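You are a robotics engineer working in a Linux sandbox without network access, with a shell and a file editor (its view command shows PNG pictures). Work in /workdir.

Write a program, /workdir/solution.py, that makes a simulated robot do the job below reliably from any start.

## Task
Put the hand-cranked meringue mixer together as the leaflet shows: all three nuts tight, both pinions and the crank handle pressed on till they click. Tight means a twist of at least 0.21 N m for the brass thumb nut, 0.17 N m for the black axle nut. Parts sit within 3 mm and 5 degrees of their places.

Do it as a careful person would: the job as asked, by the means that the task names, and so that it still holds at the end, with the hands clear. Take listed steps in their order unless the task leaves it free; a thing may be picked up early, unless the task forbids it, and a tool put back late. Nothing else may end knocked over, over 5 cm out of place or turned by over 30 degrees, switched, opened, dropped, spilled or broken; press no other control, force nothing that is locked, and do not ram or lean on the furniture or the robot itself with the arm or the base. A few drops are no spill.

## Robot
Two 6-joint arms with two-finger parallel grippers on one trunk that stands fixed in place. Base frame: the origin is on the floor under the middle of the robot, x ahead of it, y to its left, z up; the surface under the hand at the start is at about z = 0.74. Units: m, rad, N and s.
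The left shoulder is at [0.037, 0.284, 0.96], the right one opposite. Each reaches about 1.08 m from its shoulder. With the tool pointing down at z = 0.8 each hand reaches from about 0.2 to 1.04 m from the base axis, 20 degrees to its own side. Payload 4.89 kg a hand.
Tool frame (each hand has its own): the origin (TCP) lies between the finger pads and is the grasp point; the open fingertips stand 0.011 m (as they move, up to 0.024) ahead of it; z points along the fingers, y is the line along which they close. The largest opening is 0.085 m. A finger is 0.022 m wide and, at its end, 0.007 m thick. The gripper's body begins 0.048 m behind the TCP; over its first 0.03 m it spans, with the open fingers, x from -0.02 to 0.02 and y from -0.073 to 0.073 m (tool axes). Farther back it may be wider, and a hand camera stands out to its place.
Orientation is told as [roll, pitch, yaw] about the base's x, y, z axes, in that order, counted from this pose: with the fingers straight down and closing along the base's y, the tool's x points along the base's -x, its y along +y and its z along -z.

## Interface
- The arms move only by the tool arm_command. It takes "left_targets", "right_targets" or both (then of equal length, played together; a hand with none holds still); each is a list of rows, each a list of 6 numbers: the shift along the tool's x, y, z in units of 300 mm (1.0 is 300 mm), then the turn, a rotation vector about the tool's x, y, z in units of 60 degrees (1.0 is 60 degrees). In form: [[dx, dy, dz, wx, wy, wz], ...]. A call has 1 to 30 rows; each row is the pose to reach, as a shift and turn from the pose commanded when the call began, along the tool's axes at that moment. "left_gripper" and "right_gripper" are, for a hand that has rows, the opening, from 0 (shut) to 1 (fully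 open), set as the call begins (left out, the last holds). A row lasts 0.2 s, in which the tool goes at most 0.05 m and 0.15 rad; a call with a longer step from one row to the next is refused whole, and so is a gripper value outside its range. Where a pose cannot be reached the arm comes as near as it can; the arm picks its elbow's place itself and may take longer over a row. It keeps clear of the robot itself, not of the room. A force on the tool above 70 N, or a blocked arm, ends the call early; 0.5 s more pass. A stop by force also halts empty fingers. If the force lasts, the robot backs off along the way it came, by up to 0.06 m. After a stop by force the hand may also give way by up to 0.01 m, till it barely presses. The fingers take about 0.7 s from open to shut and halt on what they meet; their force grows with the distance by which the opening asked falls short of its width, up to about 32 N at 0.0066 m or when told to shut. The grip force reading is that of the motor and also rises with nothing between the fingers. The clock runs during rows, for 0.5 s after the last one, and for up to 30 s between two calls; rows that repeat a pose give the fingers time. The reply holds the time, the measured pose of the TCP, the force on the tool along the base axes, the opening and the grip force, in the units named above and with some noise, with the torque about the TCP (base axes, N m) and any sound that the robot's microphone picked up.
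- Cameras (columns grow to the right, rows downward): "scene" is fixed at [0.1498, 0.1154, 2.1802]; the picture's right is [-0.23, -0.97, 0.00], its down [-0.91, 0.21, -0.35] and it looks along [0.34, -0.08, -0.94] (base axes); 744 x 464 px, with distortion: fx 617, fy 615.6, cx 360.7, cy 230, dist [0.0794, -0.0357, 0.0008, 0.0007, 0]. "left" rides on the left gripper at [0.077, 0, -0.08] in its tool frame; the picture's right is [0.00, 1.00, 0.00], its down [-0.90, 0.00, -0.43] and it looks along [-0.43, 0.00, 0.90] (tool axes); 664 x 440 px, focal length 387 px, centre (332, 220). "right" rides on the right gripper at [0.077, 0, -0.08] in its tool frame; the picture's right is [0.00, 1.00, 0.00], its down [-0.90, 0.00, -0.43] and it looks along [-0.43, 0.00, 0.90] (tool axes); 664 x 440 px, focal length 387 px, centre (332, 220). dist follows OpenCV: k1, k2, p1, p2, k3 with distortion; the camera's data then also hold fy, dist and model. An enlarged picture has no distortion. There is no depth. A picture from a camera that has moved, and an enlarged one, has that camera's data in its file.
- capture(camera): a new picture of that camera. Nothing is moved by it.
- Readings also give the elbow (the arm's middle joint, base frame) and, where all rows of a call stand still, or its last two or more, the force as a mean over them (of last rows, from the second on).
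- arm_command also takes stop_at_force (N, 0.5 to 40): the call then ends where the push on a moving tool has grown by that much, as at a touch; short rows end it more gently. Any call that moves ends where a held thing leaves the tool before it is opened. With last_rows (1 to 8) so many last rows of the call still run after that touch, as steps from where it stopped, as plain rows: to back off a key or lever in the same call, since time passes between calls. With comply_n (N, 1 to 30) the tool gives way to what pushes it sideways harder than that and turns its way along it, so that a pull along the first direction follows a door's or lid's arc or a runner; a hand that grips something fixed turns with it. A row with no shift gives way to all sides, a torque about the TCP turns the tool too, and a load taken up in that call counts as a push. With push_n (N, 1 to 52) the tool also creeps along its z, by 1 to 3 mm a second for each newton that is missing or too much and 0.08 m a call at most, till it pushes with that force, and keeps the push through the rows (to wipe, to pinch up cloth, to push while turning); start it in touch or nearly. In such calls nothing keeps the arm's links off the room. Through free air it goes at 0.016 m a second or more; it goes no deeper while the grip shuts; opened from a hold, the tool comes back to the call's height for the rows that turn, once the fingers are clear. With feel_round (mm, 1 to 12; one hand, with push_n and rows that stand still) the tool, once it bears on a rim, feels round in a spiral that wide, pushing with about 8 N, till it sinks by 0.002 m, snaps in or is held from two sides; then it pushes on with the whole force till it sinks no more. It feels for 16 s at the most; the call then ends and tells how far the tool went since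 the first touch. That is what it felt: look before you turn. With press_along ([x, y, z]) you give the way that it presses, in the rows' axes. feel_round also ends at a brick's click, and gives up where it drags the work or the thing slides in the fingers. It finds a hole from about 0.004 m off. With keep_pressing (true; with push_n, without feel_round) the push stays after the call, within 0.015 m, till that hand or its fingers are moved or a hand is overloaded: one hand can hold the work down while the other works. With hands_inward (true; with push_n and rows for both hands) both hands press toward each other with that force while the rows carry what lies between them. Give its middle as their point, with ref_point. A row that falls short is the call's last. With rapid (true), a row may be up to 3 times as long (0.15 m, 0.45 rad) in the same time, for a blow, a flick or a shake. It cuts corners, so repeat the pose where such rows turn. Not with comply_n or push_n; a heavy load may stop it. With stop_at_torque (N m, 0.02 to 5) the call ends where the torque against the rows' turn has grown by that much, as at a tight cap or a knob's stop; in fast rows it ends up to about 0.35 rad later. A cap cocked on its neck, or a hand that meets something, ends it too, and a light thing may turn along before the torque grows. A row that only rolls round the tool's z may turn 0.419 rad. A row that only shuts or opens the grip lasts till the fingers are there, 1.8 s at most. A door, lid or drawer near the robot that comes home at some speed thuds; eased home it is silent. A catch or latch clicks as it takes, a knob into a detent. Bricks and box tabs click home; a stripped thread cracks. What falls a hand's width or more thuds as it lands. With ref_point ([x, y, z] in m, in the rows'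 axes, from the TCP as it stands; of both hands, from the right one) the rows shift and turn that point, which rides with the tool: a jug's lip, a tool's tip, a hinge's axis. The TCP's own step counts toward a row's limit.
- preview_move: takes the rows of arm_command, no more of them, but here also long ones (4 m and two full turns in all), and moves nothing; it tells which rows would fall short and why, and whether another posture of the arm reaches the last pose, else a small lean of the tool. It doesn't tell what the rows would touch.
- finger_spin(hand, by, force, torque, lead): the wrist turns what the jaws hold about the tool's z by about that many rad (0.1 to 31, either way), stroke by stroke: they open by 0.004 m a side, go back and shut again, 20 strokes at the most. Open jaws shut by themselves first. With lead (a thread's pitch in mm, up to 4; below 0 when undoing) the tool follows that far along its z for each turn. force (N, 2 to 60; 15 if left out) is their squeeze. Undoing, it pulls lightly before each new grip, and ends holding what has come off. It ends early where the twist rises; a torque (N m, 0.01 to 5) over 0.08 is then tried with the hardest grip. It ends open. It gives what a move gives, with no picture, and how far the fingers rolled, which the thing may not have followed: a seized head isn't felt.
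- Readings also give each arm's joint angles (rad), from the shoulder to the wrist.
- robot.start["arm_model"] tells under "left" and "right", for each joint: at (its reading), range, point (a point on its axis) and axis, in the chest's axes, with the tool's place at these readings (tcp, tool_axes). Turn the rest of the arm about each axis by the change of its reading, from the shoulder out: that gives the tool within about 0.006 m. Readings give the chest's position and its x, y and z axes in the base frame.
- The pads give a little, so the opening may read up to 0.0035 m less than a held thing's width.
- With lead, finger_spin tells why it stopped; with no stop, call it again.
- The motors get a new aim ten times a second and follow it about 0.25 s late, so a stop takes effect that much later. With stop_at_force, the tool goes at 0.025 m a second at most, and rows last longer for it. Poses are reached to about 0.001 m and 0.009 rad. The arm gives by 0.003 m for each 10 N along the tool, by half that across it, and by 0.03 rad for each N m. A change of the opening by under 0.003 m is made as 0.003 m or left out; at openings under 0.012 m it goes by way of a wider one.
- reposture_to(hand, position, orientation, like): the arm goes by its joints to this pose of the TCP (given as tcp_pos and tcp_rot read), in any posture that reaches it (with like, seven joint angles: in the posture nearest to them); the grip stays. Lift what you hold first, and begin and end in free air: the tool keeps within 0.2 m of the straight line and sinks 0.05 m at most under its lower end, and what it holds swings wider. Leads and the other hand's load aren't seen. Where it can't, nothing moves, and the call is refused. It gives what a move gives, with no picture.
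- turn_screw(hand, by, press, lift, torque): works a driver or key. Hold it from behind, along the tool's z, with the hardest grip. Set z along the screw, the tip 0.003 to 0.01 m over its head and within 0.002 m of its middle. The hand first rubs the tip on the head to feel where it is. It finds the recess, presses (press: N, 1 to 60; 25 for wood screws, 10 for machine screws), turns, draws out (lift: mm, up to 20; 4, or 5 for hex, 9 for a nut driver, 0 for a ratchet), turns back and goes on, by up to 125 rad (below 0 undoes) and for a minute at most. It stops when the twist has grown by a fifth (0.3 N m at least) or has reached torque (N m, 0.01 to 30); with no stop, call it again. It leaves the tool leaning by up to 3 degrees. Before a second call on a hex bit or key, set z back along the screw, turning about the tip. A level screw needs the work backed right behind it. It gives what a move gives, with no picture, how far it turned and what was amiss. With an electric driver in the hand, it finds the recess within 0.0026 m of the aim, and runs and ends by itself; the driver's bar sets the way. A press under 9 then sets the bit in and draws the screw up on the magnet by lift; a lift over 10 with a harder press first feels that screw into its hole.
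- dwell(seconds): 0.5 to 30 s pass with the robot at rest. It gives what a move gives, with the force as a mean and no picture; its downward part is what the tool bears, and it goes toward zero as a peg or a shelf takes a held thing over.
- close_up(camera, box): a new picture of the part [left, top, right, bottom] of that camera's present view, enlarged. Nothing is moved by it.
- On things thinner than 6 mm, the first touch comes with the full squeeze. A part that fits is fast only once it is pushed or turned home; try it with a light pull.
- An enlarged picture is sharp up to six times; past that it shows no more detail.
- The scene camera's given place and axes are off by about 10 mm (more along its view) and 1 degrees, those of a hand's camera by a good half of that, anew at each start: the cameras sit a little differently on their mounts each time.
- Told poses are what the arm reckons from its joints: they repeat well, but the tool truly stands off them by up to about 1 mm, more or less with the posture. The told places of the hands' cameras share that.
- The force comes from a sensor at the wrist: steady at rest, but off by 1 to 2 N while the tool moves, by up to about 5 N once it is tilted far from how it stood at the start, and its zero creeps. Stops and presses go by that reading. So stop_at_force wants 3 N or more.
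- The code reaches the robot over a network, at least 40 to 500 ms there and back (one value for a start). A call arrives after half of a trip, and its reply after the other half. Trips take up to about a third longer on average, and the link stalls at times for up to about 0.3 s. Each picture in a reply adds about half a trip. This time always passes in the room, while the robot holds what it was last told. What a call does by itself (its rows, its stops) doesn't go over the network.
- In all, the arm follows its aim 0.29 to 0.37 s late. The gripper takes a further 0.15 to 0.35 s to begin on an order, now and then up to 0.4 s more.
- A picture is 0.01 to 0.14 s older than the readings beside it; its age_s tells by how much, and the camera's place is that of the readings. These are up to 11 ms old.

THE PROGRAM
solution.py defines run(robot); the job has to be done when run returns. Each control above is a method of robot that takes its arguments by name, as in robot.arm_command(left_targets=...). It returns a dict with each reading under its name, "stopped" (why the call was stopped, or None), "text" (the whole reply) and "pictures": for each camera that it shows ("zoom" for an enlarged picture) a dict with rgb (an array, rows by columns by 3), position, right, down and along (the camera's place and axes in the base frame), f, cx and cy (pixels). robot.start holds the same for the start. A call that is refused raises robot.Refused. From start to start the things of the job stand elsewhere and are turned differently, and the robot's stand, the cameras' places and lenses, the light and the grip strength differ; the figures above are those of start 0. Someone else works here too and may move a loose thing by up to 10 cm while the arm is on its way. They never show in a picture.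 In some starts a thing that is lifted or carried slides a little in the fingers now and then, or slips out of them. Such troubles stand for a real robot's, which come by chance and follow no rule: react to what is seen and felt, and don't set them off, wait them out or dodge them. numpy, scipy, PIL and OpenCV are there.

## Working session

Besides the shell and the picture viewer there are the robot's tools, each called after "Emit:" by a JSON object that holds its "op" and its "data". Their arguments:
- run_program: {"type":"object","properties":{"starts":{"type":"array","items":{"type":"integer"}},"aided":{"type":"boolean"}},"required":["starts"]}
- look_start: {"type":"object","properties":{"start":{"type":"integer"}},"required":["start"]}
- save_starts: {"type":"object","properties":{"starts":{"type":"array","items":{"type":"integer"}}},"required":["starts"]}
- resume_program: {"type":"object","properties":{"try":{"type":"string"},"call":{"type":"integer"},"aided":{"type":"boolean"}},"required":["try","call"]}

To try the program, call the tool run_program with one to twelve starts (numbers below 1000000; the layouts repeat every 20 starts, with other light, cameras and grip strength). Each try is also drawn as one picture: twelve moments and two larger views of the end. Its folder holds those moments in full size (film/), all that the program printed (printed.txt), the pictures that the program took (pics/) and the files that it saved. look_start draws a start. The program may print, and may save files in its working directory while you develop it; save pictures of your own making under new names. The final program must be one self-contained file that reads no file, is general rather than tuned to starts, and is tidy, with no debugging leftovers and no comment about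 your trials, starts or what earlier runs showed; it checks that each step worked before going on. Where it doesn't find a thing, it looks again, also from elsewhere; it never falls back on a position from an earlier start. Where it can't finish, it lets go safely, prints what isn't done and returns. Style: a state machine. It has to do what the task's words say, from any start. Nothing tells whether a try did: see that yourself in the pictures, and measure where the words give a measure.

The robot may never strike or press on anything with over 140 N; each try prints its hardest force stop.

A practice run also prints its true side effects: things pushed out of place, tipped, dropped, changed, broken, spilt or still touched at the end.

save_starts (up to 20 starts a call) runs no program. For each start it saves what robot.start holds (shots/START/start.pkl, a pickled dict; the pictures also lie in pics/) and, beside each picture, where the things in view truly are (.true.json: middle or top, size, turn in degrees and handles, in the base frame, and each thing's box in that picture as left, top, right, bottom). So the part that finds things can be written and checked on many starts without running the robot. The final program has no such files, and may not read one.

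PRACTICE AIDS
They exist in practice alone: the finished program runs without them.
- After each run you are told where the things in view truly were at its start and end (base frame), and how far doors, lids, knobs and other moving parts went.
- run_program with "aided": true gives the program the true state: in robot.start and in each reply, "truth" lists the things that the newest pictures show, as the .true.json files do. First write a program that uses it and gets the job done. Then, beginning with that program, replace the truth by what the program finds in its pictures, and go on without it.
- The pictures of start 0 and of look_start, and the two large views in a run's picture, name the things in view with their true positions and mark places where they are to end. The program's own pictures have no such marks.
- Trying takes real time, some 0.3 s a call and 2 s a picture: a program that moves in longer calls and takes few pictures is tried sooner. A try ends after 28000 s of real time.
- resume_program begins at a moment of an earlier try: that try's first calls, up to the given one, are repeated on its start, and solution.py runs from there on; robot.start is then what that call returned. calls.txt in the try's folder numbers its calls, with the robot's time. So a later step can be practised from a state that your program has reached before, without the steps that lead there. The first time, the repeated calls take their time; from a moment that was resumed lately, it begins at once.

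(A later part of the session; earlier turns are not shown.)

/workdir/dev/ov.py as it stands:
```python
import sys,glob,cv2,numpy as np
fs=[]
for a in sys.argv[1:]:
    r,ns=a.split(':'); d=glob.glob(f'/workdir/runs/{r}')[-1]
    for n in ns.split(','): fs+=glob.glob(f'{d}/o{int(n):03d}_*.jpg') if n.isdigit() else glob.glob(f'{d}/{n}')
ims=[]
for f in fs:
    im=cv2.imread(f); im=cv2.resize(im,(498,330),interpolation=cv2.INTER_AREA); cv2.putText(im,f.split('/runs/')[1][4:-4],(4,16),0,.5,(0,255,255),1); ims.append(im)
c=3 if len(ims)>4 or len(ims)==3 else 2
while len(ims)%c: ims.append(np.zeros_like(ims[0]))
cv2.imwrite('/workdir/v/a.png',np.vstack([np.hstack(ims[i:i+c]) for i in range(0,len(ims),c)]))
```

Emit:
{"op": "run_program", "data": {"starts": [62,69,56,41,54,52,57]}}

```text
start 62: the program ran to its end; ended at 1590 s after 536 calls; force stops 0; side effects: none; picture: runs/014_start62/film.png
truly, at the start (base frame, m): beater stand middle [0.655, -0.12, 0.801], turned -90.0 degrees; bowl ring middle [0.643, 0.065, 0.757], turned -82.0 degrees; copper bowl middle [0.591, 0.264, 0.787], turned -63.0 degrees; bridge middle [0.772, 0.176, 0.786], turned -86.0 degrees; balloon beater middle [0.518, -0.344, 0.759], turned 89.0 degrees; balloon beater middle [0.79, -0.424, 0.798], turned -142.0 degrees; spacer middle [0.858, -0.38, 0.755], turned -17.0 degrees; big gear middle [0.579, -0.499, 0.763], turned -153.0 degrees; washer middle [0.745, -0.365, 0.759], turned 90.0 degrees; brass thumb nut middle [0.768, -0.224, 0.747], turned -104.0 degrees; pinion middle [0.837, -0.24, 0.746], turned 177.0 degrees; brass thumb nut middle [0.63, -0.263, 0.756], turned 87.0 degrees; pinion middle [0.708, -0.414, 0.755], turned 148.0 degrees; black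 axle nut middle [0.874, -0.438, 0.753], turned 144.0 degrees; crank handle middle [0.838, -0.534, 0.759], turned -154.0 degrees; drying board middle [0.72, -0.4, 0.761], turned -90.0 degrees
truly, at the end (base frame, m): beater stand middle [0.655, -0.12, 0.801], turned -90.0 degrees; bowl ring middle [0.654, -0.121, 0.764], turned -127.0 degrees; copper bowl middle [0.654, -0.122, 0.8], turned -85.0 degrees; bridge middle [0.671, -0.12, 0.87], turned -90.0 degrees; balloon beater middle [0.655, -0.144, 0.822], turned 54.0 degrees; balloon beater middle [0.656, -0.096, 0.822], turned -142.0 degrees; big gear middle [0.701, -0.12, 0.877], turned -89.0 degrees; brass thumb nut middle [0.655, -0.034, 0.857], turned -172.0 degrees; pinion middle [0.656, -0.096, 0.867], turned -93.0 degrees; brass thumb nut middle [0.654, -0.206, 0.857], turned 140.0 degrees; pinion middle [0.655, -0.144, 0.867], turned -145.0 degrees; black axle nut middle [0.701, -0.12, 0.897], turned 138.0 degrees; crank handle middle [0.732, -0.119, 0.899], turned -75.0 degrees
done 14/14 real 2715s cpu 168s ['8:pick: the pinion has moved', '8:find: the pinion is not where it was', '12:tighten: the cap nut is not tight'] 3

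start 69: the program ran to its end; ended at 4728 s after 1510 calls; force stops 0; side effects: none; picture: runs/014_start69/film.png
truly, at the start (base frame, m): beater stand middle [0.611, 0.039, 0.801], turned -92.0 degrees; bowl ring middle [0.596, 0.232, 0.757], turned 89.0 degrees; copper bowl middle [0.511, 0.417, 0.785], turned -106.0 degrees; bridge middle [0.748, 0.304, 0.786], turned -91.0 degrees; balloon beater middle [0.782, -0.047, 0.759], turned 176.0 degrees; balloon beater middle [0.765, -0.245, 0.798], turned 90.0 degrees; spacer middle [0.713, -0.276, 0.755], turned -114.0 degrees; big gear middle [0.603, -0.349, 0.763], turned 77.0 degrees; washer middle [0.695, -0.215, 0.759], turned 90.0 degrees; brass thumb nut middle [0.579, -0.167, 0.756], turned -92.0 degrees; pinion middle [0.708, -0.103, 0.752], turned 39.0 degrees; brass thumb nut middle [0.603, -0.261, 0.756], turned 131.0 degrees; pinion middle [0.641, -0.121, 0.755], turned 36.0 degrees; black axle nut middle [0.829, -0.295, 0.752], turned -90.0 degrees; crank handle middle [0.762, -0.312, 0.759], turned -84.0 degrees; drying board middle [0.667, 0.306, 0.749], turned -91.0 degrees
truly, at the end (base frame, m): beater stand middle [0.611, 0.039, 0.801], turned -92.0 degrees; bowl ring middle [0.61, 0.04, 0.764], turned 134.0 degrees; copper bowl middle [0.609, 0.041, 0.8], turned -83.0 degrees; bridge middle [0.627, 0.038, 0.87], turned -92.0 degrees; balloon beater middle [0.611, 0.016, 0.822], turned -145.0 degrees; balloon beater middle [0.612, 0.064, 0.822], turned 167.0 degrees; big gear middle [0.657, 0.038, 0.877], turned -84.0 degrees; brass thumb nut middle [0.614, 0.125, 0.857], turned -106.0 degrees; pinion middle [0.611, 0.016, 0.867], turned 137.0 degrees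; brass thumb nut middle [0.608, -0.047, 0.857], turned 115.0 degrees; pinion middle [0.612, 0.064, 0.867], turned 50.0 degrees; black axle nut middle [0.657, 0.037, 0.897], turned 17.0 degrees; crank handle middle [0.688, 0.041, 0.899], turned -70.0 degrees; drying board middle [0.668, 0.306, 0.749], turned -91.0 degrees; drying board middle [0.67, -0.25, 0.761], turned -90.0 degrees
done 14/14 real 7962s cpu 2390s ['4:pick: the thumb nut slipped out of the fingers', '5:pick: the beater slipped out of the fingers', '6:carry: cannot make out how the beater lies in the fingers', '6:find: the beater is not where it was', '9:carry: the spacer slipped out of the fingers', '12:find: the cap nut is not where it was', '12:pick: the cap nut slipped out of the fingers'] 7

start 56: the program ran to its end; ended at 1905 s after 640 calls; force stops 0; side effects: none; picture: runs/014_start56/film.png
truly, at the start (base frame, m): beater stand middle [0.605, 0.03, 0.801], turned -90.0 degrees; bowl ring middle [0.546, 0.225, 0.757], turned 152.0 degrees; copper bowl middle [0.588, 0.44, 0.787], turned 101.0 degrees; bridge middle [0.725, 0.301, 0.786], turned -93.0 degrees; balloon beater middle [0.779, -0.044, 0.759], turned 8.0 degrees; balloon beater middle [0.802, -0.238, 0.798], turned -143.0 degrees; spacer middle [0.603, -0.164, 0.755], turned 123.0 degrees; big gear middle [0.588, -0.381, 0.763], turned -143.0 degrees; washer middle [0.695, -0.215, 0.759], turned 90.0 degrees; brass thumb nut middle [0.623, -0.257, 0.756], turned 39.0 degrees; pinion middle [0.705, -0.075, 0.746], turned 153.0 degrees; brass thumb nut middle [0.612, -0.121, 0.756], turned -10.0 degrees; pinion middle [0.704, -0.261, 0.755], turned 12.0 degrees; black axle nut middle [0.773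, -0.399, 0.753], turned 19.0 degrees; crank handle middle [0.871, -0.403, 0.75], turned -60.0 degrees; drying board middle [0.644, 0.306, 0.749], turned -93.0 degrees
truly, at the end (base frame, m): beater stand middle [0.605, 0.03, 0.801], turned -90.0 degrees; bowl ring middle [0.605, 0.029, 0.764], turned 108.0 degrees; copper bowl middle [0.605, 0.028, 0.8], turned -16.0 degrees; bridge middle [0.621, 0.03, 0.87], turned -90.0 degrees; balloon beater middle [0.606, 0.007, 0.822], turned -60.0 degrees; balloon beater middle [0.606, 0.055, 0.822], turned -142.0 degrees; big gear middle [0.651, 0.03, 0.877], turned -90.0 degrees; brass thumb nut middle [0.605, 0.116, 0.857], turned -12.0 degrees; pinion middle [0.606, 0.055, 0.867], turned 32.0 degrees; brass thumb nut middle [0.605, -0.056, 0.857], turned 96.0 degrees; pinion middle [0.606, 0.007, 0.867], turned 11.0 degrees; black axle nut middle [0.651, 0.03, 0.897], turned -77.0 degrees; crank handle middle [0.682, 0.03, 0.899], turned 66.0 degrees; drying board middle [0.644, 0.305, 0.749], turned -93.0 degrees
done 14/14 real 3150s cpu 186s ['8:find: the pinion is not where it was', '12:seat: the cap nut sticks 3 mm above its seat'] 2

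start 41: the program ran to its end; ended at 1691 s after 564 calls; force stops 0; side effects: none; picture: runs/014_start41/film.png
truly, at the start (base frame, m): beater stand middle [0.616, -0.068, 0.801], turned -88.0 degrees; bowl ring middle [0.591, 0.135, 0.757], turned 91.0 degrees; copper bowl middle [0.56, 0.342, 0.787], turned 72.0 degrees; bridge middle [0.758, 0.135, 0.785], turned 96.0 degrees; balloon beater middle [0.705, -0.253, 0.798], turned -119.0 degrees; balloon beater middle [0.553, -0.228, 0.798], turned -88.0 degrees; spacer middle [0.751, -0.18, 0.746], turned 63.0 degrees; big gear middle [0.825, -0.389, 0.761], turned 70.0 degrees; washer middle [0.695, -0.315, 0.759], turned 90.0 degrees; brass thumb nut middle [0.518, -0.293, 0.752], turned -147.0 degrees; pinion middle [0.608, -0.283, 0.755], turned -139.0 degrees; brass thumb nut middle [0.545, -0.346, 0.756], turned -174.0 degrees; pinion middle [0.614, -0.342, 0.755], turned -4.0 degrees; black axle nut middle [0.607, -0.474, 0.757], turned 110.0 degrees; crank handle middle [0.735, -0.442, 0.759], turned -36.0 degrees; drying board middle [0.66, 0.212, 0.749], turned -89.0 degrees
truly, at the end (base frame, m): beater stand middle [0.616, -0.068, 0.801], turned -88.0 degrees; bowl ring middle [0.616, -0.069, 0.764], turned 46.0 degrees; copper bowl middle [0.615, -0.069, 0.8], turned 47.0 degrees; bridge middle [0.633, -0.068, 0.87], turned -88.0 degrees; balloon beater middle [0.617, -0.092, 0.822], turned -119.0 degrees; balloon beater middle [0.617, -0.044, 0.822], turned -87.0 degrees; big gear middle [0.662, -0.067, 0.877], turned -91.0 degrees; brass thumb nut middle [0.619, -0.154, 0.857], turned -169.0 degrees; pinion middle [0.617, -0.044, 0.867], turned -138.0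 degrees; brass thumb nut middle [0.614, 0.018, 0.857], turned 166.0 degrees; pinion middle [0.617, -0.092, 0.867], turned 49.0 degrees; black axle nut middle [0.663, -0.067, 0.897], turned 103.0 degrees; crank handle middle [0.693, -0.068, 0.899], turned -69.0 degrees; drying board middle [0.67, -0.35, 0.761], turned -90.0 degrees; drying board middle [0.66, 0.212, 0.749], turned -89.0 degrees
done 14/14 real 2770s cpu 182s ['3:pick: the fingers did not shut on the thumb nut as they should', '3:find: the thumb nut is not where it was', '8:carry: the pinion slipped out of the fingers'] 3

start 54: the program ran to its end; ended at 1710 s after 551 calls; force stops 0; side effects: none; picture: runs/014_start54/film.png
truly, at the start (base frame, m): beater stand middle [0.578, -0.019, 0.801], turned -98.0 degrees; bowl ring middle [0.545, 0.185, 0.757], turned 97.0 degrees; copper bowl middle [0.489, 0.325, 0.787], turned -104.0 degrees; bridge middle [0.739, 0.31, 0.783], turned -168.0 degrees; balloon beater middle [0.74, -0.141, 0.789], turned -129.0 degrees; balloon beater middle [0.715, -0.295, 0.798], turned 90.0 degrees; spacer middle [0.618, -0.309, 0.755], turned 31.0 degrees; big gear middle [0.524, -0.429, 0.763], turned 85.0 degrees; washer middle [0.645, -0.265, 0.759], turned 90.0 degrees; brass thumb nut middle [0.535, -0.33, 0.756], turned -50.0 degrees; pinion middle [0.547, -0.198, 0.755], turned 12.0 degrees; brass thumb nut middle [0.477, -0.31, 0.756], turned 168.0 degrees; pinion middle [0.605, -0.241, 0.755], turned 140.0 degrees; black axle nut middle [0.605, -0.435, 0.757], turned -17.0 degrees; crank handle middle [0.727, -0.457, 0.755], turned -70.0 degrees; drying board middle [0.605, 0.269, 0.749], turned -83.0 degrees
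truly, at the end (base frame, m): beater stand middle [0.578, -0.019, 0.801], turned -98.0 degrees; bowl ring middle [0.578, -0.019, 0.764], turned 120.0 degrees; copper bowl middle [0.578, -0.02, 0.8], turned -82.0 degrees; bridge middle [0.595, -0.021, 0.87], turned -98.0 degrees; balloon beater middle [0.576, -0.043, 0.822], turned -174.0 degrees; balloon beater middle [0.582, 0.005, 0.822], turned 84.0 degrees; big gear middle [0.624, -0.025, 0.877], turned -93.0 degrees; brass thumb nut middle [0.59, 0.066, 0.857], turned -83.0 degrees; pinion middle [0.582, 0.005, 0.867], turned -18.0 degrees; brass thumb nut middle [0.567, -0.104, 0.857], turned 151.0 degrees; pinion middle [0.576, -0.043, 0.867], turned -176.0 degrees; black axle nut middle [0.624, -0.025, 0.897], turned -27.0 degrees; crank handle middle [0.655, -0.027, 0.899], turned -43.0 degrees; drying board middle [0.605, 0.269, 0.749], turned -83.0 degrees; drying board middle [0.62, -0.3, 0.761], turned -90.0 degrees
done 14/14 real 2759s cpu 195s ['4:pick: the thumb nut slipped out of the fingers', '6:find: there is no room to grasp the beater'] 2

start 52: the program ran to its end; ended at 1428 s after 455 calls; force stops 0; side effects: none; picture: runs/014_start52/film.png
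truly, at the start (base frame, m): beater stand middle [0.559, -0.021, 0.801], turned -88.0 degrees; bowl ring middle [0.477, 0.169, 0.757], turned 108.0 degrees; copper bowl middle [0.525, 0.372, 0.787], turned 1.0 degrees; bridge middle [0.664, 0.286, 0.786], turned -83.0 degrees; balloon beater middle [0.731, -0.122, 0.789], turned 7.0 degrees; balloon beater middle [0.753, -0.308, 0.798], turned -80.0 degrees; spacer middle [0.555, -0.14, 0.75], turned 0.0 degrees; big gear middle [0.514, -0.35, 0.763], turned -110.0 degrees; washer middle [0.645, -0.265, 0.759], turned 90.0 degrees; brass thumb nut middle [0.482, -0.166, 0.756], turned -34.0 degrees; pinion middle [0.669, -0.125, 0.746], turned 63.0 degrees; brass thumb nut middle [0.591, -0.242, 0.756], turned -155.0 degrees; pinion middle [0.618, -0.312, 0.755], turned 4.0 degrees; black axle nut middle [0.652, -0.449, 0.753], turned 175.0 degrees; crank handle middle [0.741, -0.472, 0.75], turned -101.0 degrees; drying board middle [0.62, -0.3, 0.761], turned -90.0 degrees
truly, at the end (base frame, m): beater stand middle [0.559, -0.021, 0.801], turned -88.0 degrees; bowl ring middle [0.558, -0.021, 0.764], turned 73.0 degrees; copper bowl middle [0.557, -0.021, 0.8], turned -21.0 degrees; bridge middle [0.576, -0.02, 0.87], turned -88.0 degrees; balloon beater middle [0.56, 0.003, 0.822], turned 8.0 degrees; balloon beater middle [0.561, -0.045, 0.822], turned -79.0 degrees; spacer middle [0.606, -0.019, 0.856], turned -171.0 degrees; big gear middle [0.605, -0.02, 0.877], turned -87.0 degrees; washer middle [0.605, -0.019, 0.887], turned 91.0 degrees; brass thumb nut middle [0.556, 0.065, 0.857], turned -36.0 degrees; pinion middle [0.561, -0.045, 0.867], turned 70.0 degrees; brass thumb nut middle [0.562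, -0.107, 0.857], turned -175.0 degrees; pinion middle [0.56, 0.003, 0.867], turned 5.0 degrees; black axle nut middle [0.606, -0.019, 0.897], turned 82.0 degrees; crank handle middle [0.636, -0.018, 0.899], turned -162.0 degrees; drying board middle [0.62, -0.3, 0.761], turned -90.0 degrees
done 14/14 real 2573s cpu 247s [] 0

start 57: the program ran to its end; ended at 1472 s after 468 calls; force stops 0; side effects: none; picture: runs/014_start57/film.png
truly, at the start (base frame, m): beater stand middle [0.558, 0.094, 0.801], turned -89.0 degrees; bowl ring middle [0.492, 0.294, 0.757], turned 120.0 degrees; copper bowl middle [0.476, 0.48, 0.787], turned 143.0 degrees; bridge middle [0.697, 0.19, 0.774], turned 88.0 degrees; balloon beater middle [0.57, -0.127, 0.798], turned 162.0 degrees; balloon beater middle [0.691, -0.014, 0.789], turned -91.0 degrees; spacer middle [0.518, -0.209, 0.755], turned 152.0 degrees; big gear middle [0.554, -0.353, 0.762], turned 70.0 degrees; washer middle [0.634, -0.179, 0.759], turned 85.0 degrees; brass thumb nut middle [0.628, -0.129, 0.756], turned -161.0 degrees; pinion middle [0.524, -0.048, 0.751], turned -6.0 degrees; brass thumb nut middle [0.473, -0.176, 0.756], turned -121.0 degrees; pinion middle [0.494, -0.111, 0.755], turned 68.0 degrees; black axle nut middle [0.596, -0.261, 0.757], turned -141.0 degrees; crank handle middle [0.647, -0.256, 0.759], turned -38.0 degrees; drying board middle [0.613, 0.367, 0.749], turned -88.0 degrees
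truly, at the end (base frame, m): beater stand middle [0.558, 0.094, 0.801], turned -89.0 degrees; bowl ring middle [0.558, 0.095, 0.764], turned 164.0 degrees; copper bowl middle [0.559, 0.096, 0.8], turned 119.0 degrees; bridge middle [0.574, 0.095, 0.87], turned -89.0 degrees; balloon beater middle [0.559, 0.071, 0.822], turned 161.0 degrees; balloon beater middle [0.558, 0.119, 0.822], turned -91.0 degrees; big gear middle [0.604, 0.095, 0.877], turned -87.0 degrees; brass thumb nut middle [0.556, 0.18, 0.857], turned -148.0 degrees; pinion middle [0.559, 0.071, 0.867], turned -82.0 degrees; brass thumb nut middle [0.559, 0.008, 0.857], turned 122.0 degrees; pinion middle [0.558, 0.119, 0.867], turned 69.0 degrees; black axle nut middle [0.604, 0.095, 0.897], turned -165.0 degrees; crank handle middle [0.635, 0.097, 0.899], turned -66.0 degrees; drying board middle [0.613, 0.367, 0.749], turned -88.0 degrees; drying board middle [0.607, -0.211, 0.761], turned -95.0 degrees
done 14/14 real 2619s cpu 251s [] 0
```

```bash
cd /workdir && mkdir -p dev/old3 && cp dev/s[0-9]_*.py dev/old3/; awk '/^\[/{print $1,$2,$3,$4,$5,$6,$7} /!!/{print}' runs/014_start69/log.txt | awk '{printf "%s | ", $0} END{print ""}' | cut -c1-6000
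```

```text
[0s #0] SURVEY ring (0) left  | [77s #40] FIND ring (0) right  | [120s #46] PICK ring (0) left  | [145s #55] CARRY ring (0) left  | [157s #59] SEAT ring (0) left  | [167s #64] CHECK ring (0) left  | [167s #65] ADVANCE ring (0) left  | [167s #65] FIND bowl (1) left  | [178s #70] PICK bowl (1) left  | [194s #78] CARRY bowl (1) left  | [206s #82] SEAT bowl (1) left  | [216s #87] CHECK bowl (1) left  | [216s #88] ADVANCE bowl (1) left  | [216s #88] FIND bridge (2) left  | [226s #93] PICK bridge (2) left  | [246s #102] CARRY bridge (2) left  | [257s #109] SEAT bridge (2) left  | [267s #114] CHECK bridge (2) left  | [267s #115] ADVANCE bridge (2) left  | [267s #115] FIND thumb nut (3) left | [282s #121] PICK thumb nut (3) right | [305s #129] CARRY thumb nut (3) right | [312s #133] SEAT thumb nut (3) right | [333s #142] CHECK thumb nut (3) right | [333s #143] TIGHTEN thumb nut (3) right | [509s #153] ADVANCE thumb nut (3) right | [509s #153] FIND thumb nut (4) right | [518s #158] PICK thumb nut (4) right |   !! Lost the thumb nut slipped out of the fingers | [540s #165] RECOVER thumb nut (4) right | [542s #166] SURVEY thumb nut (4) right | [617s #207] FIND thumb nut (4) left | [656s #213] PICK thumb nut (4) right | [676s #221] CARRY thumb nut (4) right | [689s #229] SEAT thumb nut (4) right | [698s #234] CHECK thumb nut (4) right | [698s #235] TIGHTEN thumb nut (4) right | [876s #245] ADVANCE thumb nut (4) right | [876s #245] FIND beater (5) right  | [887s #250] PICK beater (5) right  |   !! Lost the beater slipped out of the fingers | [903s #257] RECOVER beater (5) right  | [905s #258] SURVEY beater (5) right  | [979s #299] FIND beater (5) left  | [1018s #305] PICK beater (5) right  | [1037s #313] CARRY beater (5) right  | [1057s #324] SEAT beater (5) right  | [1072s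 #329] CHECK beater (5) right  | [1072s #330] ADVANCE beater (5) right  | [1072s #330] FIND beater (6) right  | [1082s #335] PICK beater (6) right  | [1104s #343] CARRY beater (6) right  |   !! Askew cannot make out how the beater lies in the fingers | [1118s #350] RECOVER beater (6) right  | [1120s #351] SET_DOWN beater (6) right  | [1135s #357] FIND beater (6) right  |   !! Lost the beater is not where it was | [1145s #362] RECOVER beater (6) right  | [1148s #363] SURVEY beater (6) right  | [1222s #404] FIND beater (6) left  | [1258s #410] PICK beater (6) right  | [1280s #418] CARRY beater (6) right  | [1300s #431] SEAT beater (6) right  | [1315s #436] CHECK beater (6) right  | [1315s #437] ADVANCE beater (6) right  | [1315s #437] FIND pinion (7) right  | [1326s #442] PICK pinion (7) right  | [1353s #451] CARRY pinion (7) right  | [1362s #458] SEAT pinion (7) right  | [1372s #463] CHECK pinion (7) right  | [1372s #464] PRESS pinion (7) right  | [1394s #476] ADVANCE pinion (7) right  | [1394s #476] FIND pinion (8) right  | [1404s #481] PICK pinion (8) right  | [1445s #489] CARRY pinion (8) right  | [1457s #496] SEAT pinion (8) right  | [1467s #501] CHECK pinion (8) right  | [1467s #502] PRESS pinion (8) right  | [1486s #513] ADVANCE pinion (8) right  | [1486s #513] FIND spacer (9) right  | [1497s #518] PICK spacer (9) right  | [1520s #526] CARRY spacer (9) right  |   !! Lost the spacer slipped out of the fingers | [1524s #527] RECOVER spacer (9) right  | [1526s #528] SURVEY spacer (9) right  | [1600s #569] FIND spacer (9) left  | [1627s #575] PICK spacer (9) right  | [1680s #585] CARRY spacer (9) right  | [1695s #593] SEAT spacer (9) right  | [1708s #598] CHECK spacer (9) right  | [1708s #599] ADVANCE spacer (9) right  | [1708s #599] FIND gear (10) right  | [1718s #604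] PICK gear (10) right  | [1737s #612] CARRY gear (10) right  | [1751s #617] SEAT gear (10) right  | [1762s #622] CHECK gear (10) right  | [1762s #623] ADVANCE gear (10) right  | [1762s #623] FIND washer (11) right  | [1772s #628] PICK washer (11) right  | [1790s #636] CARRY washer (11) right  | [1798s #640] SEAT washer (11) right  | [1809s #645] CHECK washer (11) right  | [1809s #646] ADVANCE washer (11) right  | [1809s #646] FIND cap nut (12) right |   !! Lost the cap nut is not where it was | [1819s #651] RECOVER cap nut (12) right | [1822s #652] SURVEY cap nut (12) right | [1896s #693] FIND cap nut (12) left | [1916s #699] PICK cap nut (12) right | [1945s #707] CARRY cap nut (12) right | [1945s #707] SET_DOWN cap nut (12) right | [1960s #714] FIND cap nut (12) right | [1969s #719] PICK cap nut (12) right | [2016s #727] CARRY cap nut (12) right | [2016s #727] SET_DOWN cap nut (12) right | [2026s #733] FIND cap nut (12) right | [2035s #738] PICK cap nut (12) right | [2082s #746] CARRY cap nut (12) right | [2082s #746] SET_DOWN cap nut (12) right | [2092s #752] FIND cap nut (12) right | [2101s #757] PICK cap nut (12) right | [2147s #765] CARRY cap nut (12) right | [2147s #765] SET_DOWN cap nut (12) right | [2157s #771] FIND cap nut (12) right | [2167s #776] PICK cap nut (12) right | [2213s #784] CARRY cap nut (12) right | [2213s #784] SET_DOWN cap nut (12) right | [2223s #790] FIND cap nut (12) right | [2232s #795] PICK cap nut (12) right | [2279s #803] CARRY cap nut (12) right | [2279s #803] SET_DOWN cap nut (12) right | [2289s #809] FIND cap nut (12) right | [2298s #814] PICK cap nut (12) right | [2344s #822] CARRY cap nut (12) right | [2344s #822] SET_DOWN cap nut (12) right | [2355s #828] FIND cap nut (12) right | [2363s #833] PICK cap nut (12) right | [2410s #841]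 CARRY cap nut (12) right | [2410s #841] SET_DOWN cap nut (12) right | [2420s #847] FIND cap nut (12) right | [2429s #852] PICK cap nut (12) right | [2475s #860] CARRY cap nut (12) right | [2475s #860] SET_DOWN cap nut (12) right | [2486s #866] FIND cap nut (12) right | [2495s #871] PICK cap nut (12) right | [2541s #879] CARRY cap nut (12) right | [2541s #879] SET_DOWN cap nut (12) right | [2551s #885] FIND cap nut (12) right | [2560s #890] PICK cap nut (12) right | [2607s #898] CARRY cap nut (12) right | [2607s #898] SET_DOWN cap nut (12) right | [2617s #904] FIND cap nut (12) right | [2626s #909] PIC
```

```bash
cd /workdir && L=runs/014_start69/log.txt; grep -c "SET_DOWN cap" $L; n=$(grep -n "FIND cap nut" $L | head -1 | cut -d: -f1); sed -n "$n,+52p" $L | cut -c1-200; echo ...; tail -75 $L | head -50 | cut -c1-200
```

```text
36
[1809s #646] FIND cap nut (12) right
    o134_find_capnut s=0.48 c=0.65 n=273 at=[827.5, -293.0, 753.5] tilt=8 d=[-0.3, -0.6, 1.4]
  !! Lost the cap nut is not where it was
[1819s #651] RECOVER cap nut (12) right
Trying again: the cap nut is not where it was.
[1822s #652] SURVEY cap nut (12) right
    table 0.7406 [[0.2, -0.71], [1.03, 0.77]] [[-0.2, -0.2, -0.2], [-0.2, -0.0, 0.3]] stand [610.1, 39.5, 740.6] -1.7 [('handle', [763.8, -309.7]), ('cap nut', [829.9, -291.8])]
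[1896s #693] FIND cap nut (12) left
    o136_find_capnut s=0.79 c=0.75 n=360 at=[828.8, -292.7, 751.5] tilt=87 d=[0.2, -0.7, 1.6]
    grasp right pitch=-81 lean=6 yaw=7 h=[12.5, 3.0] o=0.039 cpu=13
[1916s #699] PICK cap nut (12) right
    o138_ref_capnut s=0.84 c=0.78 n=170 d=[0.5, -0.2, -0.4] r=[-0.2, -0.0, -0.1]
    #704 arm_command {'stop_at_force': 5} p=[835.6, -292.5, 773.0] F=[2.0, -0.5, -0.4] o=0.0393  
    o139_hand_capnut s=0.90 c=0.91 n=136 d=[0.1, 0.3, -0.0] r=[-43.8, 0.3, -7.2] heart=[2.8, 0.4, 21.9] pitch=-80.9 o=0.0241
[1945s #707] CARRY cap nut (12) right
[1945s #707] SET_DOWN cap nut (12) right
    o140_hand_capnut s=0.90 c=0.89 n=136 d=[-0.0, 0.3, 0.1] r=[0.3, 0.1, -0.1] heart=[2.7, 0.4, 22.0] pitch=-80.9 o=0.0241
    #712 arm_command {'stop_at_force': 4} p=[615.2, -248.4, 781.8] F=[1.5, -0.1, 0.2] o=0.0241 stopped in row 8 (right hand): the force on the tool changed by as muc  load=[-56.2, -286.3, -135.7]
[1960s #714] FIND cap nut (12) right
    o141_find_capnut s=0.72 c=0.81 n=360 at=[606.4, -247.4, 760.4] tilt=87 d=[-1.3, 0.8, -0.0]
    grasp right pitch=-81 lean=6 yaw=0 h=[6.5, 4.0] o=0.039 cpu=41
[1969s #719] PICK cap nut (12) right
    o143_ref_capnut s=0.80 c=0.96 n=170 d=[0.3, -0.7, -0.3] r=[0.9, 0.1, -0.1]
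    #724 arm_command {'stop_at_force': 5} p=[608.5, -247.8, 780.0] F=[1.7, -0.5, -0.5] o=0.0387  
    o144_hand_capnut s=0.87 c=0.90 n=116 d=[-0.4, 0.4, 0.0] r=[-2.9, -0.1, -0.4] heart=[-1.8, 0.4, 19.5] pitch=-81.4 o=0.0241
[2016s #727] CARRY cap nut (12) right
[2016s #727] SET_DOWN cap nut (12) right
    o145_hand_capnut s=0.86 c=0.90 n=116 d=[-0.4, 0.4, 0.1] r=[-2.5, -0.1, -0.4] heart=[-1.8, 0.4, 19.6] pitch=-81.4 o=0.0241
    #731 arm_command {'stop_at_force': 4} p=[609.6, -248.1, 780.2] F=[1.9, -0.7, 0.0] o=0.0241 stopped in row 7 (right hand): the force on the tool changed by as muc  load=[-56.9, -285.8, -135.6]
[2026s #733] FIND cap nut (12) right
    o146_find_capnut s=0.70 c=0.87 n=360 at=[605.9, -247.1, 760.7] tilt=87 d=[-1.3, 0.5, 0.2]
    grasp right pitch=-90 lean=3 yaw=1 h=[6.5, 4.0] o=0.039 cpu=49
[2035s #738] PICK cap nut (12) right
    o148_ref_capnut s=0.81 c=0.98 n=165 d=[0.5, -0.3, -0.5] r=[0.9, 0.1, -0.2]
    #743 arm_command {'stop_at_force': 5} p=[603.4, -247.2, 780.4] F=[1.3, 0.0, 1.2] o=0.0393  
    o149_hand_capnut s=0.88 c=0.92 n=113 d=[0.5, 0.3, 0.1] r=[-1.6, 0.0, -1.6] heart=[-2.7, 0.3, 20.0] pitch=-90.1 o=0.0241
[2082s #746] CARRY cap nut (12) right
[2082s #746] SET_DOWN cap nut (12) right
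    o150_hand_capnut s=0.87 c=0.92 n=114 d=[0.4, 0.3, 0.2] r=[-1.2, 0.0, -1.6] heart=[-2.7, 0.3, 20.0] pitch=-90.1 o=0.0241
    #750 arm_command {'stop_at_force': 4} p=[606.1, -248.1, 780.6] F=[1.2, -0.5, 1.1] o=0.0241 stopped in row 8 (right hand): the force on the tool changed by as muc  load=[-56.5, -286.1, -135.6]
[2092s #752] FIND cap nut (12) right
    o151_find_capnut s=0.80 c=0.84 n=358 at=[606.0, -247.7, 760.7] tilt=87 d=[-1.6, 0.1, 0.2]
    grasp right pitch=-81 lean=6 yaw=1 h=[6.5, 3.0] o=0.039 cpu=43
[2101s #757] PICK cap nut (12) right
    o153_ref_capnut s=0.81 c=0.95 n=170 d=[0.5, -0.2, -0.5] r=[-0.2, 0.0, 0.0]
    #762 arm_command {'stop_at_force': 5} p=[607.7, -248.0, 781.4] F=[1.3, -0.1, 0.0] o=0.0393  
    o154_hand_capnut s=0.89 c=0.86 n=114 d=[0.2, 0.3, 0.3] r=[0.5, -0.0, -0.4] heart=[-2.0, 0.4, 20.8] pitch=-81.0 o=0.0241
[2147s #765] CARRY cap nut (12) right
[2147s #765] SET_DOWN cap nut (12) right
    o155_hand_capnut s=0.89 c=0.87 n=114 d=[0.1, 0.3, 0.4] r=[0.6, 0.0, -0.4] heart=[-2.1, 0.4, 20.9] pitch=-81.1 o=0.0241
    #769 arm_command {'stop_at_force': 4} p=[609.1, -248.1, 781.3] F=[1.8, -0.3, -0.3] o=0.0241 stopped in row 7 (right hand): the force on the tool changed by as muc  load=[-57.4, -286.0, -135.8]
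[2157s #771] FIND cap nut (12) right
    o156_find_capnut s=0.77 c=0.82 n=360 at=[605.4, -247.1, 760.9] tilt=87 d=[-1.2, 0.7, 0.6]
...
    o310_hand_capnut s=0.90 c=0.89 n=115 d=[0.3, 0.4, 0.2] r=[1.0, 0.4, -1.2] heart=[-2.5, 0.4, 19.9] pitch=-81.5 o=0.0241
    #1358 arm_command {'stop_at_force': 4} p=[608.3, -249.2, 780.7] F=[2.4, -2.7, 2.1] o=0.0241 stopped in row 7 (right hand): the force on the tool changed by as muc  load=[-57.3, -287.1, -135.5]
[4199s #1360] FIND cap nut (12) right
    o311_find_capnut s=0.77 c=0.86 n=358 at=[606.0, -248.3, 760.1] tilt=87 d=[-0.7, 0.5, -0.5]
    grasp right pitch=-81 lean=6 yaw=1 h=[6.5, 3.0] o=0.039 cpu=59
[4208s #1365] PICK cap nut (12) right
    o313_ref_capnut s=0.81 c=0.95 n=170 d=[0.3, -0.5, -0.4] r=[0.5, 0.1, 0.0]
    #1370 arm_command {'stop_at_force': 5} p=[607.1, -248.4, 780.4] F=[2.6, -2.4, 2.3] o=0.0387  
    #1372 arm_command {} p=[606.8, -248.3, 809.8] F=[2.3, -2.9, 1.2] o=0.0 stopped in row 6 (right hand): the held thing left the tool; the comma  load=[-58.0, -286.6, -107.1]
  !! Lost the cap nut slipped out of the fingers
[4254s #1372] RECOVER cap nut (12) right
Trying again: the cap nut slipped out of the fingers.
[4256s #1373] SURVEY cap nut (12) right
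    table 0.7409 [[0.2, -0.71], [1.03, 0.77]] [[-0.2, -0.2, -0.2], [-0.2, -0.0, 0.3]] stand [610.7, 39.3, 740.9] -1.6 [('handle', [760.3, -309.3]), ('cap nut', [623.3, -260.5])]
[4332s #1414] FIND cap nut (12) left
    o314_find_capnut s=0.76 c=0.80 n=254 at=[625.1, -259.2, 760.7] tilt=87 d=[0.8, 0.5, 0.8]
    grasp right pitch=63 lean=24 yaw=39 h=[12.5, 4.0] o=0.039 cpu=86
[4353s #1420] PICK cap nut (12) right
    o316_ref_capnut s=0.84 c=0.90 n=131 d=[0.6, -0.4, -0.2] r=[-0.6, -0.1, -0.2]
    #1425 arm_command {'stop_at_force': 5} p=[616.4, -267.6, 779.2] F=[1.1, -2.7, 4.3] o=0.0393  
    o317_hand_capnut s=0.72 c=0.77 n=91 d=[0.2, 0.3, 0.2] r=[0.7, -0.3, -0.2] heart=[-2.3, 0.3, 21.5] pitch=63.1 o=0.0241
[4399s #1428] CARRY cap nut (12) right
[4399s #1428] SET_DOWN cap nut (12) right
    o318_hand_capnut s=0.73 c=0.51 n=92 d=[0.6, 0.3, -0.2] r=[0.7, -0.1, -0.3] heart=[-2.0, 0.4, 21.1] pitch=62.9 o=0.0241
    #1432 arm_command {'stop_at_force': 4} p=[621.2, -261.1, 770.0] F=[2.8, -1.8, 2.2] o=0.0241 stopped in row 7 (right hand): the force on the tool changed by as muc  load=[-47.9, -286.2, -147.1]
[4413s #1434] FIND cap nut (12) right
    o319_find_capnut s=0.80 c=0.93 n=287 at=[607.7, -247.5, 757.2] tilt=0 d=[-1.0, 0.7, -0.2]
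    grasp right pitch=0 lean=0 yaw=0 h=[6.5, 4.0] o=0.039 cpu=4
[4424s #1439] PICK cap nut (12) right
    o321_ref_capnut s=0.75 c=0.89 n=134 d=[0.5, -0.6, -0.6] r=[-0.0, 0.0, -0.0]
    #1444 arm_command {'stop_at_force': 5} p=[608.3, -247.8, 774.9] F=[2.7, -2.6, 2.4] o=0.0393  
    o322_hand_capnut s=0.77 c=0.87 n=68 d=[0.6, 0.4, 0.0] r=[0.3, -0.5, -0.3] heart=[0.7, 0.4, 16.4] pitch=0.6 o=0.0237
[4444s #1447] CARRY cap nut (12) right
    o323_hand_capnut s=0.79 c=0.80 n=68 d=[0.5, 0.4, 0.2] r=[0.3, -0.7, -0.2] heart=[0.6, 0.4, 16.5] pitch=0.8 o=0.0237
    o324_ref_bridge s=0.74 c=0.85 n=49 d=[-0.7, 1.5, -0.0] r=[-0.0, 0.0, -0.1]
    o325_hand_capnut s=0.80 c=0.79 n=68 d=[0.5, 0.4, 0.2] r=[0.2, -0.6, -0.2] heart=[0.6, 0.4, 16.5] pitch=0.8 o=0.0237
    o326_ref_bridge s=0.84 c=0.87 n=44 d=[0.0, 0.1, -0.0] r=[-0.0, 0.0, -0.1]
[4455s #1454] SEAT cap nut (12) right
    #1457 arm_command {'stop_at_force': 4} p=[656.9, 39.3, 921.1] F=[2.8, -2.9, 2.6] o=0.0237 stopped in row 4 (right hand): the force on the tool changed by as muc  load=[0.1, 0.3, -1.2]
[4464s #1459] CHECK cap nut (12) right
    o327_ref_capnut s=0.77 c=0.81 n=135 d=[0.2, 0.4, -1.3] r=[0.1, 0.1, -0.1]
[4464s #1460] TIGHTEN cap nut (12) right
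    #1464 arm_command {'stop_at_force': 5} p=[656.3, 39.2, 924.1] F=[2.0, -2.4, 2.7] o=0.0364  
    #1465 finger_spin {} p=[656.1, 39.2, 922.7] F=[2.7, -2.8, 2.0] o=0.0356  ['fingers rolled: 17.802', 'strokes: 7']
    #1466 finger_spin {} p=[656.5, 39.5, 921.1] F=[2.2, -2.4, 1.9] o=0.0356  ['fingers rolled: 15.708', 'strokes: 6']
    #1467 finger_spin {} p=[656.5, 39.8, 920.2] F=[2.1, -2.7, 2.0] o=0.0356 the twist at the wrist rose to the torque asked for ['fingers rolled: 4.067', 'strokes: 5']
    o328_ref_bridge s=0.85 c=0.81 n=36 d=[0.3, -0.2, -0.0] r=[-0.0, 0.0, 0.2]
    o329_ref_capnut s=0.78 c=0.80 n=135 d=[-0.1, 0.1, -0.4] r=[0.0, -0.1, -5.7]
[4648s #1470] ADVANCE cap nut (12) right
    o330_ref_gear s=0.79 c=0.82 n=386 d=[0.0, 1.0, -0.9] r=[-0.3, 0.3, 6.9]
```

```bash
cd /workdir && show(){ grep -n -B$2 -A$3 '!!' runs/$1/log.txt | cut -c1-230 | cut -d- -f2- ; }; echo == 62; grep -A34 "FIND cap nut" runs/014_start62/log.txt | cut -c1-200 | tail -32; echo == 56; grep -A28 "SEAT cap nut" runs/014_start56/log.txt | cut -c1-250 | head -44
```

```text
== 62
[1247s #456] PICK cap nut (12) right
    o111_ref_capnut s=0.78 c=0.89 n=125 d=[0.1, 0.1, 0.1] r=[-0.2, -0.8, 0.0]
    #462 arm_command {'stop_at_force': 5} p=[879.7, -437.0, 773.4] F=[-0.9, -1.2, -0.3] o=0.0389  
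    o112_hand_capnut s=0.80 c=0.85 n=82 d=[-0.2, 0.1, 0.1] r=[-0.1, -0.7, -0.3] heart=[0.4, 0.1, 20.7] pitch=-17.1 o=0.0244
[1273s #465] CARRY cap nut (12) right
    o113_hand_capnut s=0.80 c=0.87 n=82 d=[-0.1, 0.1, -0.1] r=[-0.3, -1.2, -0.5] heart=[0.5, 0.1, 20.4] pitch=-16.7 o=0.0244
    o114_ref_bridge s=0.73 c=0.76 n=67 d=[-0.2, -0.0, -0.0] r=[0.0, -0.0, -0.0]
[1284s #470] SEAT cap nut (12) right
    #473 arm_command {'stop_at_force': 4} p=[694.2, -119.4, 923.4] F=[-0.7, 0.0, 1.6] o=0.0244 stopped in row 5 (right hand): the force on the tool changed by as muc  load=[0.4, 0.1, -1.2]
[1292s #475] CHECK cap nut (12) right
    o115_ref_capnut s=0.84 c=0.83 n=124 d=[0.2, -0.1, -0.2] r=[-0.1, -0.1, 0.4]
[1292s #476] TIGHTEN cap nut (12) right
    #480 arm_command {'stop_at_force': 5} p=[699.0, -119.5, 924.1] F=[-1.0, -0.9, 0.7] o=0.036  
    #481 finger_spin {} p=[700.0, -120.0, 923.7] F=[-0.4, -1.1, -0.1] o=0.036  ['fingers rolled: 18.151', 'strokes: 7']
    #482 finger_spin {} p=[700.4, -119.8, 923.7] F=[-0.4, -0.6, 0.7] o=0.036  ['fingers rolled: 15.708', 'strokes: 6']
    #483 finger_spin {} p=[700.8, -120.1, 928.5] F=[-0.7, -0.4, 0.8] o=0.0 the grip shut on nothing ['fingers rolled: 3.979', 'strokes: 4']
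    o116_ref_bridge s=0.80 c=0.63 n=79 d=[0.7, -0.7, -0.0] r=[-0.0, 0.0, -0.1]
    o117_ref_capnut s=0.81 c=0.78 n=145 d=[0.1, 0.1, 0.4] r=[-0.1, -0.0, -6.1]
  !! Trouble the cap nut is not tight
[1481s #486] RECOVER cap nut (12) right
Trying again: the cap nut is not tight.
[1483s #487] TIGHTEN cap nut (12) right
    #491 arm_command {'stop_at_force': 5} p=[699.3, -120.2, 917.2] F=[0.1, -0.7, 0.6] o=0.036  
    #492 finger_spin {} p=[699.6, -119.8, 917.5] F=[-0.4, -0.8, 0.3] o=0.0372 the twist at the wrist rose to the torque asked for ['fingers rolled: 0.279', 'strokes: 2']
    o118_ref_bridge s=0.94 c=0.97 n=26 d=[0.0, 0.8, -0.0] r=[0.0, 0.0, 0.1]
    o119_ref_bridge s=0.84 c=0.70 n=243 d=[-0.2, 0.7, 0.0] r=[0.0, -0.0, 0.1]
    o120_ref_capnut s=0.74 c=0.77 n=135 d=[0.1, 0.0, 0.4] r=[-0.1, -0.1, -4.5]
[1508s #496] ADVANCE cap nut (12) right
    o121_ref_gear s=0.80 c=0.83 n=366 d=[0.5, 0.4, 0.1] r=[0.0, 0.1, 0.1]
[1508s #497] FIND handle (13) right
    o122_find_handle s=0.89 c=0.72 n=346 at=[836.3, -532.5, 758.4] tilt=82 d=[0.3, -0.1, -0.2]
    grasp right pitch=63 lean=19 yaw=-148 h=[45.5, 3.0] o=0.0365 cpu=6
== 56
[1536s #545] SEAT cap nut (12) right
    #548 arm_command {'stop_at_force': 4} p=[655.4, 29.3, 923.6] F=[0.3, 0.2, 1.1] o=0.0241 stopped in row 3 (right hand): the force on the tool changed by as muc  load=[-0.4, -0.4, 2.4]
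    #549 arm_command {'stop_at_force': 7} p=[655.4, 29.3, 923.6] F=[1.0, 0.1, 0.4] o=0.0235 stopped in row 4 (right hand): the force on the tool changed by as muc  load=[-0.4, -0.4, 2.4]
    o141_hand_capnut s=0.75 c=0.71 n=80 d=[1.6, -0.3, -1.9] r=[0.1, -1.1, -0.7] heart=[1.3, -0.3, 16.9] pitch=10.3 o=0.0235
    #551 arm_command {'push_n': 9, 'feel_round': 3} p=[655.2, 29.6, 923.3] F=[1.5, 1.4, -0.6] o=0.0235 stopped in row 2 (right hand): it sank and bears again, or is held fro  load=[-1.1, -0.1, 2.6]
       ['the right tool went since the first touch: [-0.0001, -0.0001, -0.0001]', 'stopped in row 2 (right hand): it sank and bears again, or is held from two sides; the commanded pose is now the measured one']
    #552 arm_command {'stop_at_force': 6} p=[655.2, 29.6, 923.3] F=[0.7, 0.3, -0.1] o=0.0235 stopped in row 3 (right hand): the force on the tool changed by as muc  load=[-1.1, -0.1, 2.6]
    #553 arm_command {'stop_at_force': 9} p=[655.2, 29.6, 923.3] F=[1.0, 0.2, -0.3] o=0.0235 stopped in row 4 (right hand): the force on the tool changed by as muc  load=[-1.1, -0.1, 2.6]
    #554 arm_command {'push_n': 9, 'feel_round': 5} p=[655.1, 29.5, 923.3] F=[1.0, 0.3, 0.2] o=0.0235 stopped in row 2 (right hand): it sank and bears again, or is held fro  load=[-1.1, -0.1, 2.6]
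       ['the right tool went since the first touch: [-0.0001, -0.0001, 0.0]', 'stopped in row 2 (right hand): it sank and bears again, or is held from two sides; the commanded pose is now the measured one']
    #555 arm_command {'stop_at_force': 6} p=[655.1, 29.5, 923.3] F=[0.6, 0.3, 0.4] o=0.0235 stopped in row 3 (right hand): the force on the tool changed by as muc  load=[-1.1, -0.1, 2.6]
  !! Trouble the cap nut sticks 3 mm above its seat
[1560s #555] RECOVER cap nut (12) right
Trying again: the cap nut sticks 3 mm above its seat.
[1562s #556] CARRY cap nut (12) right
    o142_hand_capnut s=0.77 c=0.73 n=80 d=[1.1, -0.2, -1.2] r=[-0.1, -1.4, -0.3] heart=[0.8, -0.2, 17.6] pitch=10.6 o=0.0235
    o143_ref_bridge s=0.95 c=0.92 n=48 d=[-0.0, 0.0, 0.0] r=[-0.0, -0.0, -0.0]
[1563s #559] SEAT cap nut (12) right
    #562 arm_command {'stop_at_force': 4} p=[655.8, 29.6, 923.6] F=[0.9, 0.6, 0.1] o=0.0235 stopped in row 3 (right hand): the force on the tool changed by as muc  load=[-0.4, -0.1, 2.2]
    #563 arm_command {'stop_at_force': 7} p=[655.8, 29.6, 923.6] F=[1.0, 0.5, 0.7] o=0.0241 stopped in row 4 (right hand): the force on the tool changed by as muc  load=[-0.4, -0.1, 2.2]
    o144_hand_capnut s=0.71 c=0.73 n=86 d=[1.2, -0.2, -0.7] r=[-0.3, -1.7, 0.2] heart=[0.9, -0.2, 18.1] pitch=10.9 o=0.0241
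    #565 arm_command {'push_n': 9, 'feel_round': 3} p=[655.8, 29.6, 923.3] F=[1.4, 1.5, 0.7] o=0.0235 stopped in row 2 (right hand): it sank and bears again, or is held fro  load=[-0.4, 0.1, 1.3]
       ['the right tool went since the first touch: [-0.0001, -0.0001, 0.0]', 'stopped in row 2 (right hand): it sank and bears again, or is held from two sides; the commanded pose is now the measured one']
    #566 arm_command {'stop_at_force': 6} p=[655.8, 29.6, 923.3] F=[1.1, 0.8, 0.8] o=0.0235 stopped in row 3 (right hand): the force on the tool changed by as muc  load=[-0.4, 0.1, 1.3]
    #567 arm_command {'stop_at_force': 9} p=[655.8, 29.6, 923.3] F=[1.2, 0.8, 0.7] o=0.0235 stopped in row 4 (right hand): the force on the tool changed by as muc  load=[-0.4, 0.1, 1.3]
    #568 arm_command {'push_n': 9, 'feel_round': 5} p=[655.7, 29.6, 923.3] F=[1.1, 0.9, 0.2] o=0.0235 stopped in row 2 (right hand): it sank and bears again, or is held fro  load=[-0.3, 0.2, 1.3]
       ['the right tool went since the first touch: [-0.0001, -0.0001, 0.0]', 'stopped in row 2 (right hand): it sank and bears again, or is held from two sides; the commanded pose is now the measured one']
    #569 arm_command {'stop_at_force': 6} p=[655.7, 29.6, 923.3] F=[0.8, 0.6, 0.5] o=0.0235 stopped in row 3 (right hand): the force on the tool changed by as muc  load=[-0.3, 0.2, 1.3]
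[1589s #571] CHECK cap nut (12) right
    o145_ref_capnut s=0.83 c=0.78 n=142 d=[0.0, 0.2, 0.4] r=[0.0, -0.1, 0.0]
[1589s #572] TIGHTEN cap nut (12) right
    #576 arm_command {'stop_at_force': 5} p=[652.2, 29.3, 922.5] F=[0.3, 0.0, -0.7] o=0.0365  
    #577 finger_spin {} p=[652.2, 30.2, 921.0] F=[-0.5, 0.2, -0.2] o=0.0357  ['fingers rolled: 17.802', 'strokes: 7']
    #578 finger_spin {} p=[652.1, 29.5, 919.1] F=[0.7, -0.2, 0.5] o=0.0351  ['fingers rolled: 15.708', 'strokes: 6']
    #579 finger_spin {} p=[652.4, 29.5, 919.3] F=[-0.2, -0.5, -0.3] o=0.0357 the twist at the wrist rose to the torque asked for ['fingers rolled: 3.962', 'strokes: 5']
    o146_ref_bridge s=0.70 c=0.51 n=153 d=[-0.1, 0.6, -0.0] r=[-0.0, -0.0, 0.0]
    o147_ref_capnut s=0.79 c=0.81 n=140 d=[0.2, -0.1, 0.4] r=[0.1, 0.0, -9.3]
[1771s #582] ADVANCE cap nut (12) right
    o148_ref_gear s=0.86 c=0.79 n=395 d=[0.4, 0.0, 0.8] r=[-0.1, 0.0, 0.4]
[1771s #583] FIND handle (13) right
    o149_find_handle s=0.91 c=0.78 n=346 at=[871.4, -402.7, 750.9] tilt=84 d=[0.4, -0.2, 0.7]
    grasp right pitch=72 lean=12 yaw=-147 h=[45.5, 3.0] o=0.0365 cpu=10
[1784s #588] PICK handle (13) right
    o151_ref_handle s=0.93 c=0.61 n=136 d=[0.4, 0.8, 0.7] r=[0.1, -0.1, 0.1]
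```

```bash
cd /workdir && python3 dev/ov.py 013_start42:55,57,61,65 014_start56:139,141 && grep -B12 "SEAT cap nut" runs/014_start56/log.txt | head -14 | cut -c1-200; for r in runs/014_*; do grep -h "_hand_" $r/log.txt; done | awk '{split($1,a,"_"); k=a[3]; gsub(/[][d=,]/,"",$5); gsub(/[],]/,"",$6); gsub(/[],]/,"",$7); los=-0.6*$5+0.8*$7; ac=0.8*$5+0.6*$7; n[k]++; s[k]+=los; q[k]+=los*los; t[k]+=ac; u[k]+=ac*ac} END{for(k in n) printf "%s n=%d los %.2f sd %.2f across %.2f sd %.2f\n",k,n[k],s[k]/n[k],sqrt(q[k]/n[k]-(s[k]/n[k])^2),t[k]/n[k],sqrt(u[k]/n[k]-(t[k]/n[k])^2)}'
```

```text
    o134_ref_washer s=0.97 c=0.66 n=125 d=[-0.4, 0.3, 0.7] r=[0.1, -0.3, -0.0]
[1493s #527] ADVANCE washer (11) right
[1493s #527] FIND cap nut (12) right
    o135_find_capnut s=0.81 c=0.84 n=270 at=[774.8, -400.5, 753.6] tilt=36 d=[1.1, -2.0, 1.3]
    grasp right pitch=9 lean=27 yaw=89 h=[8.2, 4.0] o=0.039 cpu=4
[1504s #532] PICK cap nut (12) right
    o137_ref_capnut s=0.84 c=0.67 n=141 d=[0.1, -0.2, 0.2] r=[0.4, 0.2, 0.2]
    #537 arm_command {'stop_at_force': 5} p=[774.4, -410.3, 771.3] F=[-0.2, 0.1, -0.7] o=0.0391  
    o138_hand_capnut s=0.79 c=0.68 n=82 d=[1.0, -0.2, -1.5] r=[-0.4, -1.0, -0.1] heart=[0.7, -0.2, 17.3] pitch=10.2 o=0.0241
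[1524s #540] CARRY cap nut (12) right
    o139_hand_capnut s=0.78 c=0.74 n=79 d=[1.0, -0.2, -1.5] r=[-0.4, -1.0, -0.1] heart=[0.7, -0.2, 17.3] pitch=10.2 o=0.0235
    o140_ref_bridge s=0.93 c=0.93 n=50 d=[-0.3, -0.3, -0.0] r=[0.0, 0.0, -0.0]
[1536s #545] SEAT cap nut (12) right
--
spacer n=16 los -0.18 sd 0.20 across -0.04 sd 0.20
pinion n=34 los 0.07 sd 0.56 across -0.01 sd 0.24
washer n=14 los -0.14 sd 0.40 across -0.03 sd 0.18
gear n=14 los -0.21 sd 0.51 across 0.16 sd 0.24
ring n=14 los 0.25 sd 0.33 across -0.10 sd 0.34
capnut n=90 los -0.13 sd 0.59 across 0.22 sd 0.37
thumbnut n=34 los -0.23 sd 0.52 across -0.25 sd 0.25
bridge n=15 los 0.12 sd 0.49 across 0.11 sd 0.19
bowl n=18 los 1.58 sd 1.68 across 0.60 sd 1.24
handle n=17 los -1.11 sd 0.61 across 0.11 sd 0.43
beater n=49 los -0.05 sd 1.96 across 0.08 sd 2.98
```

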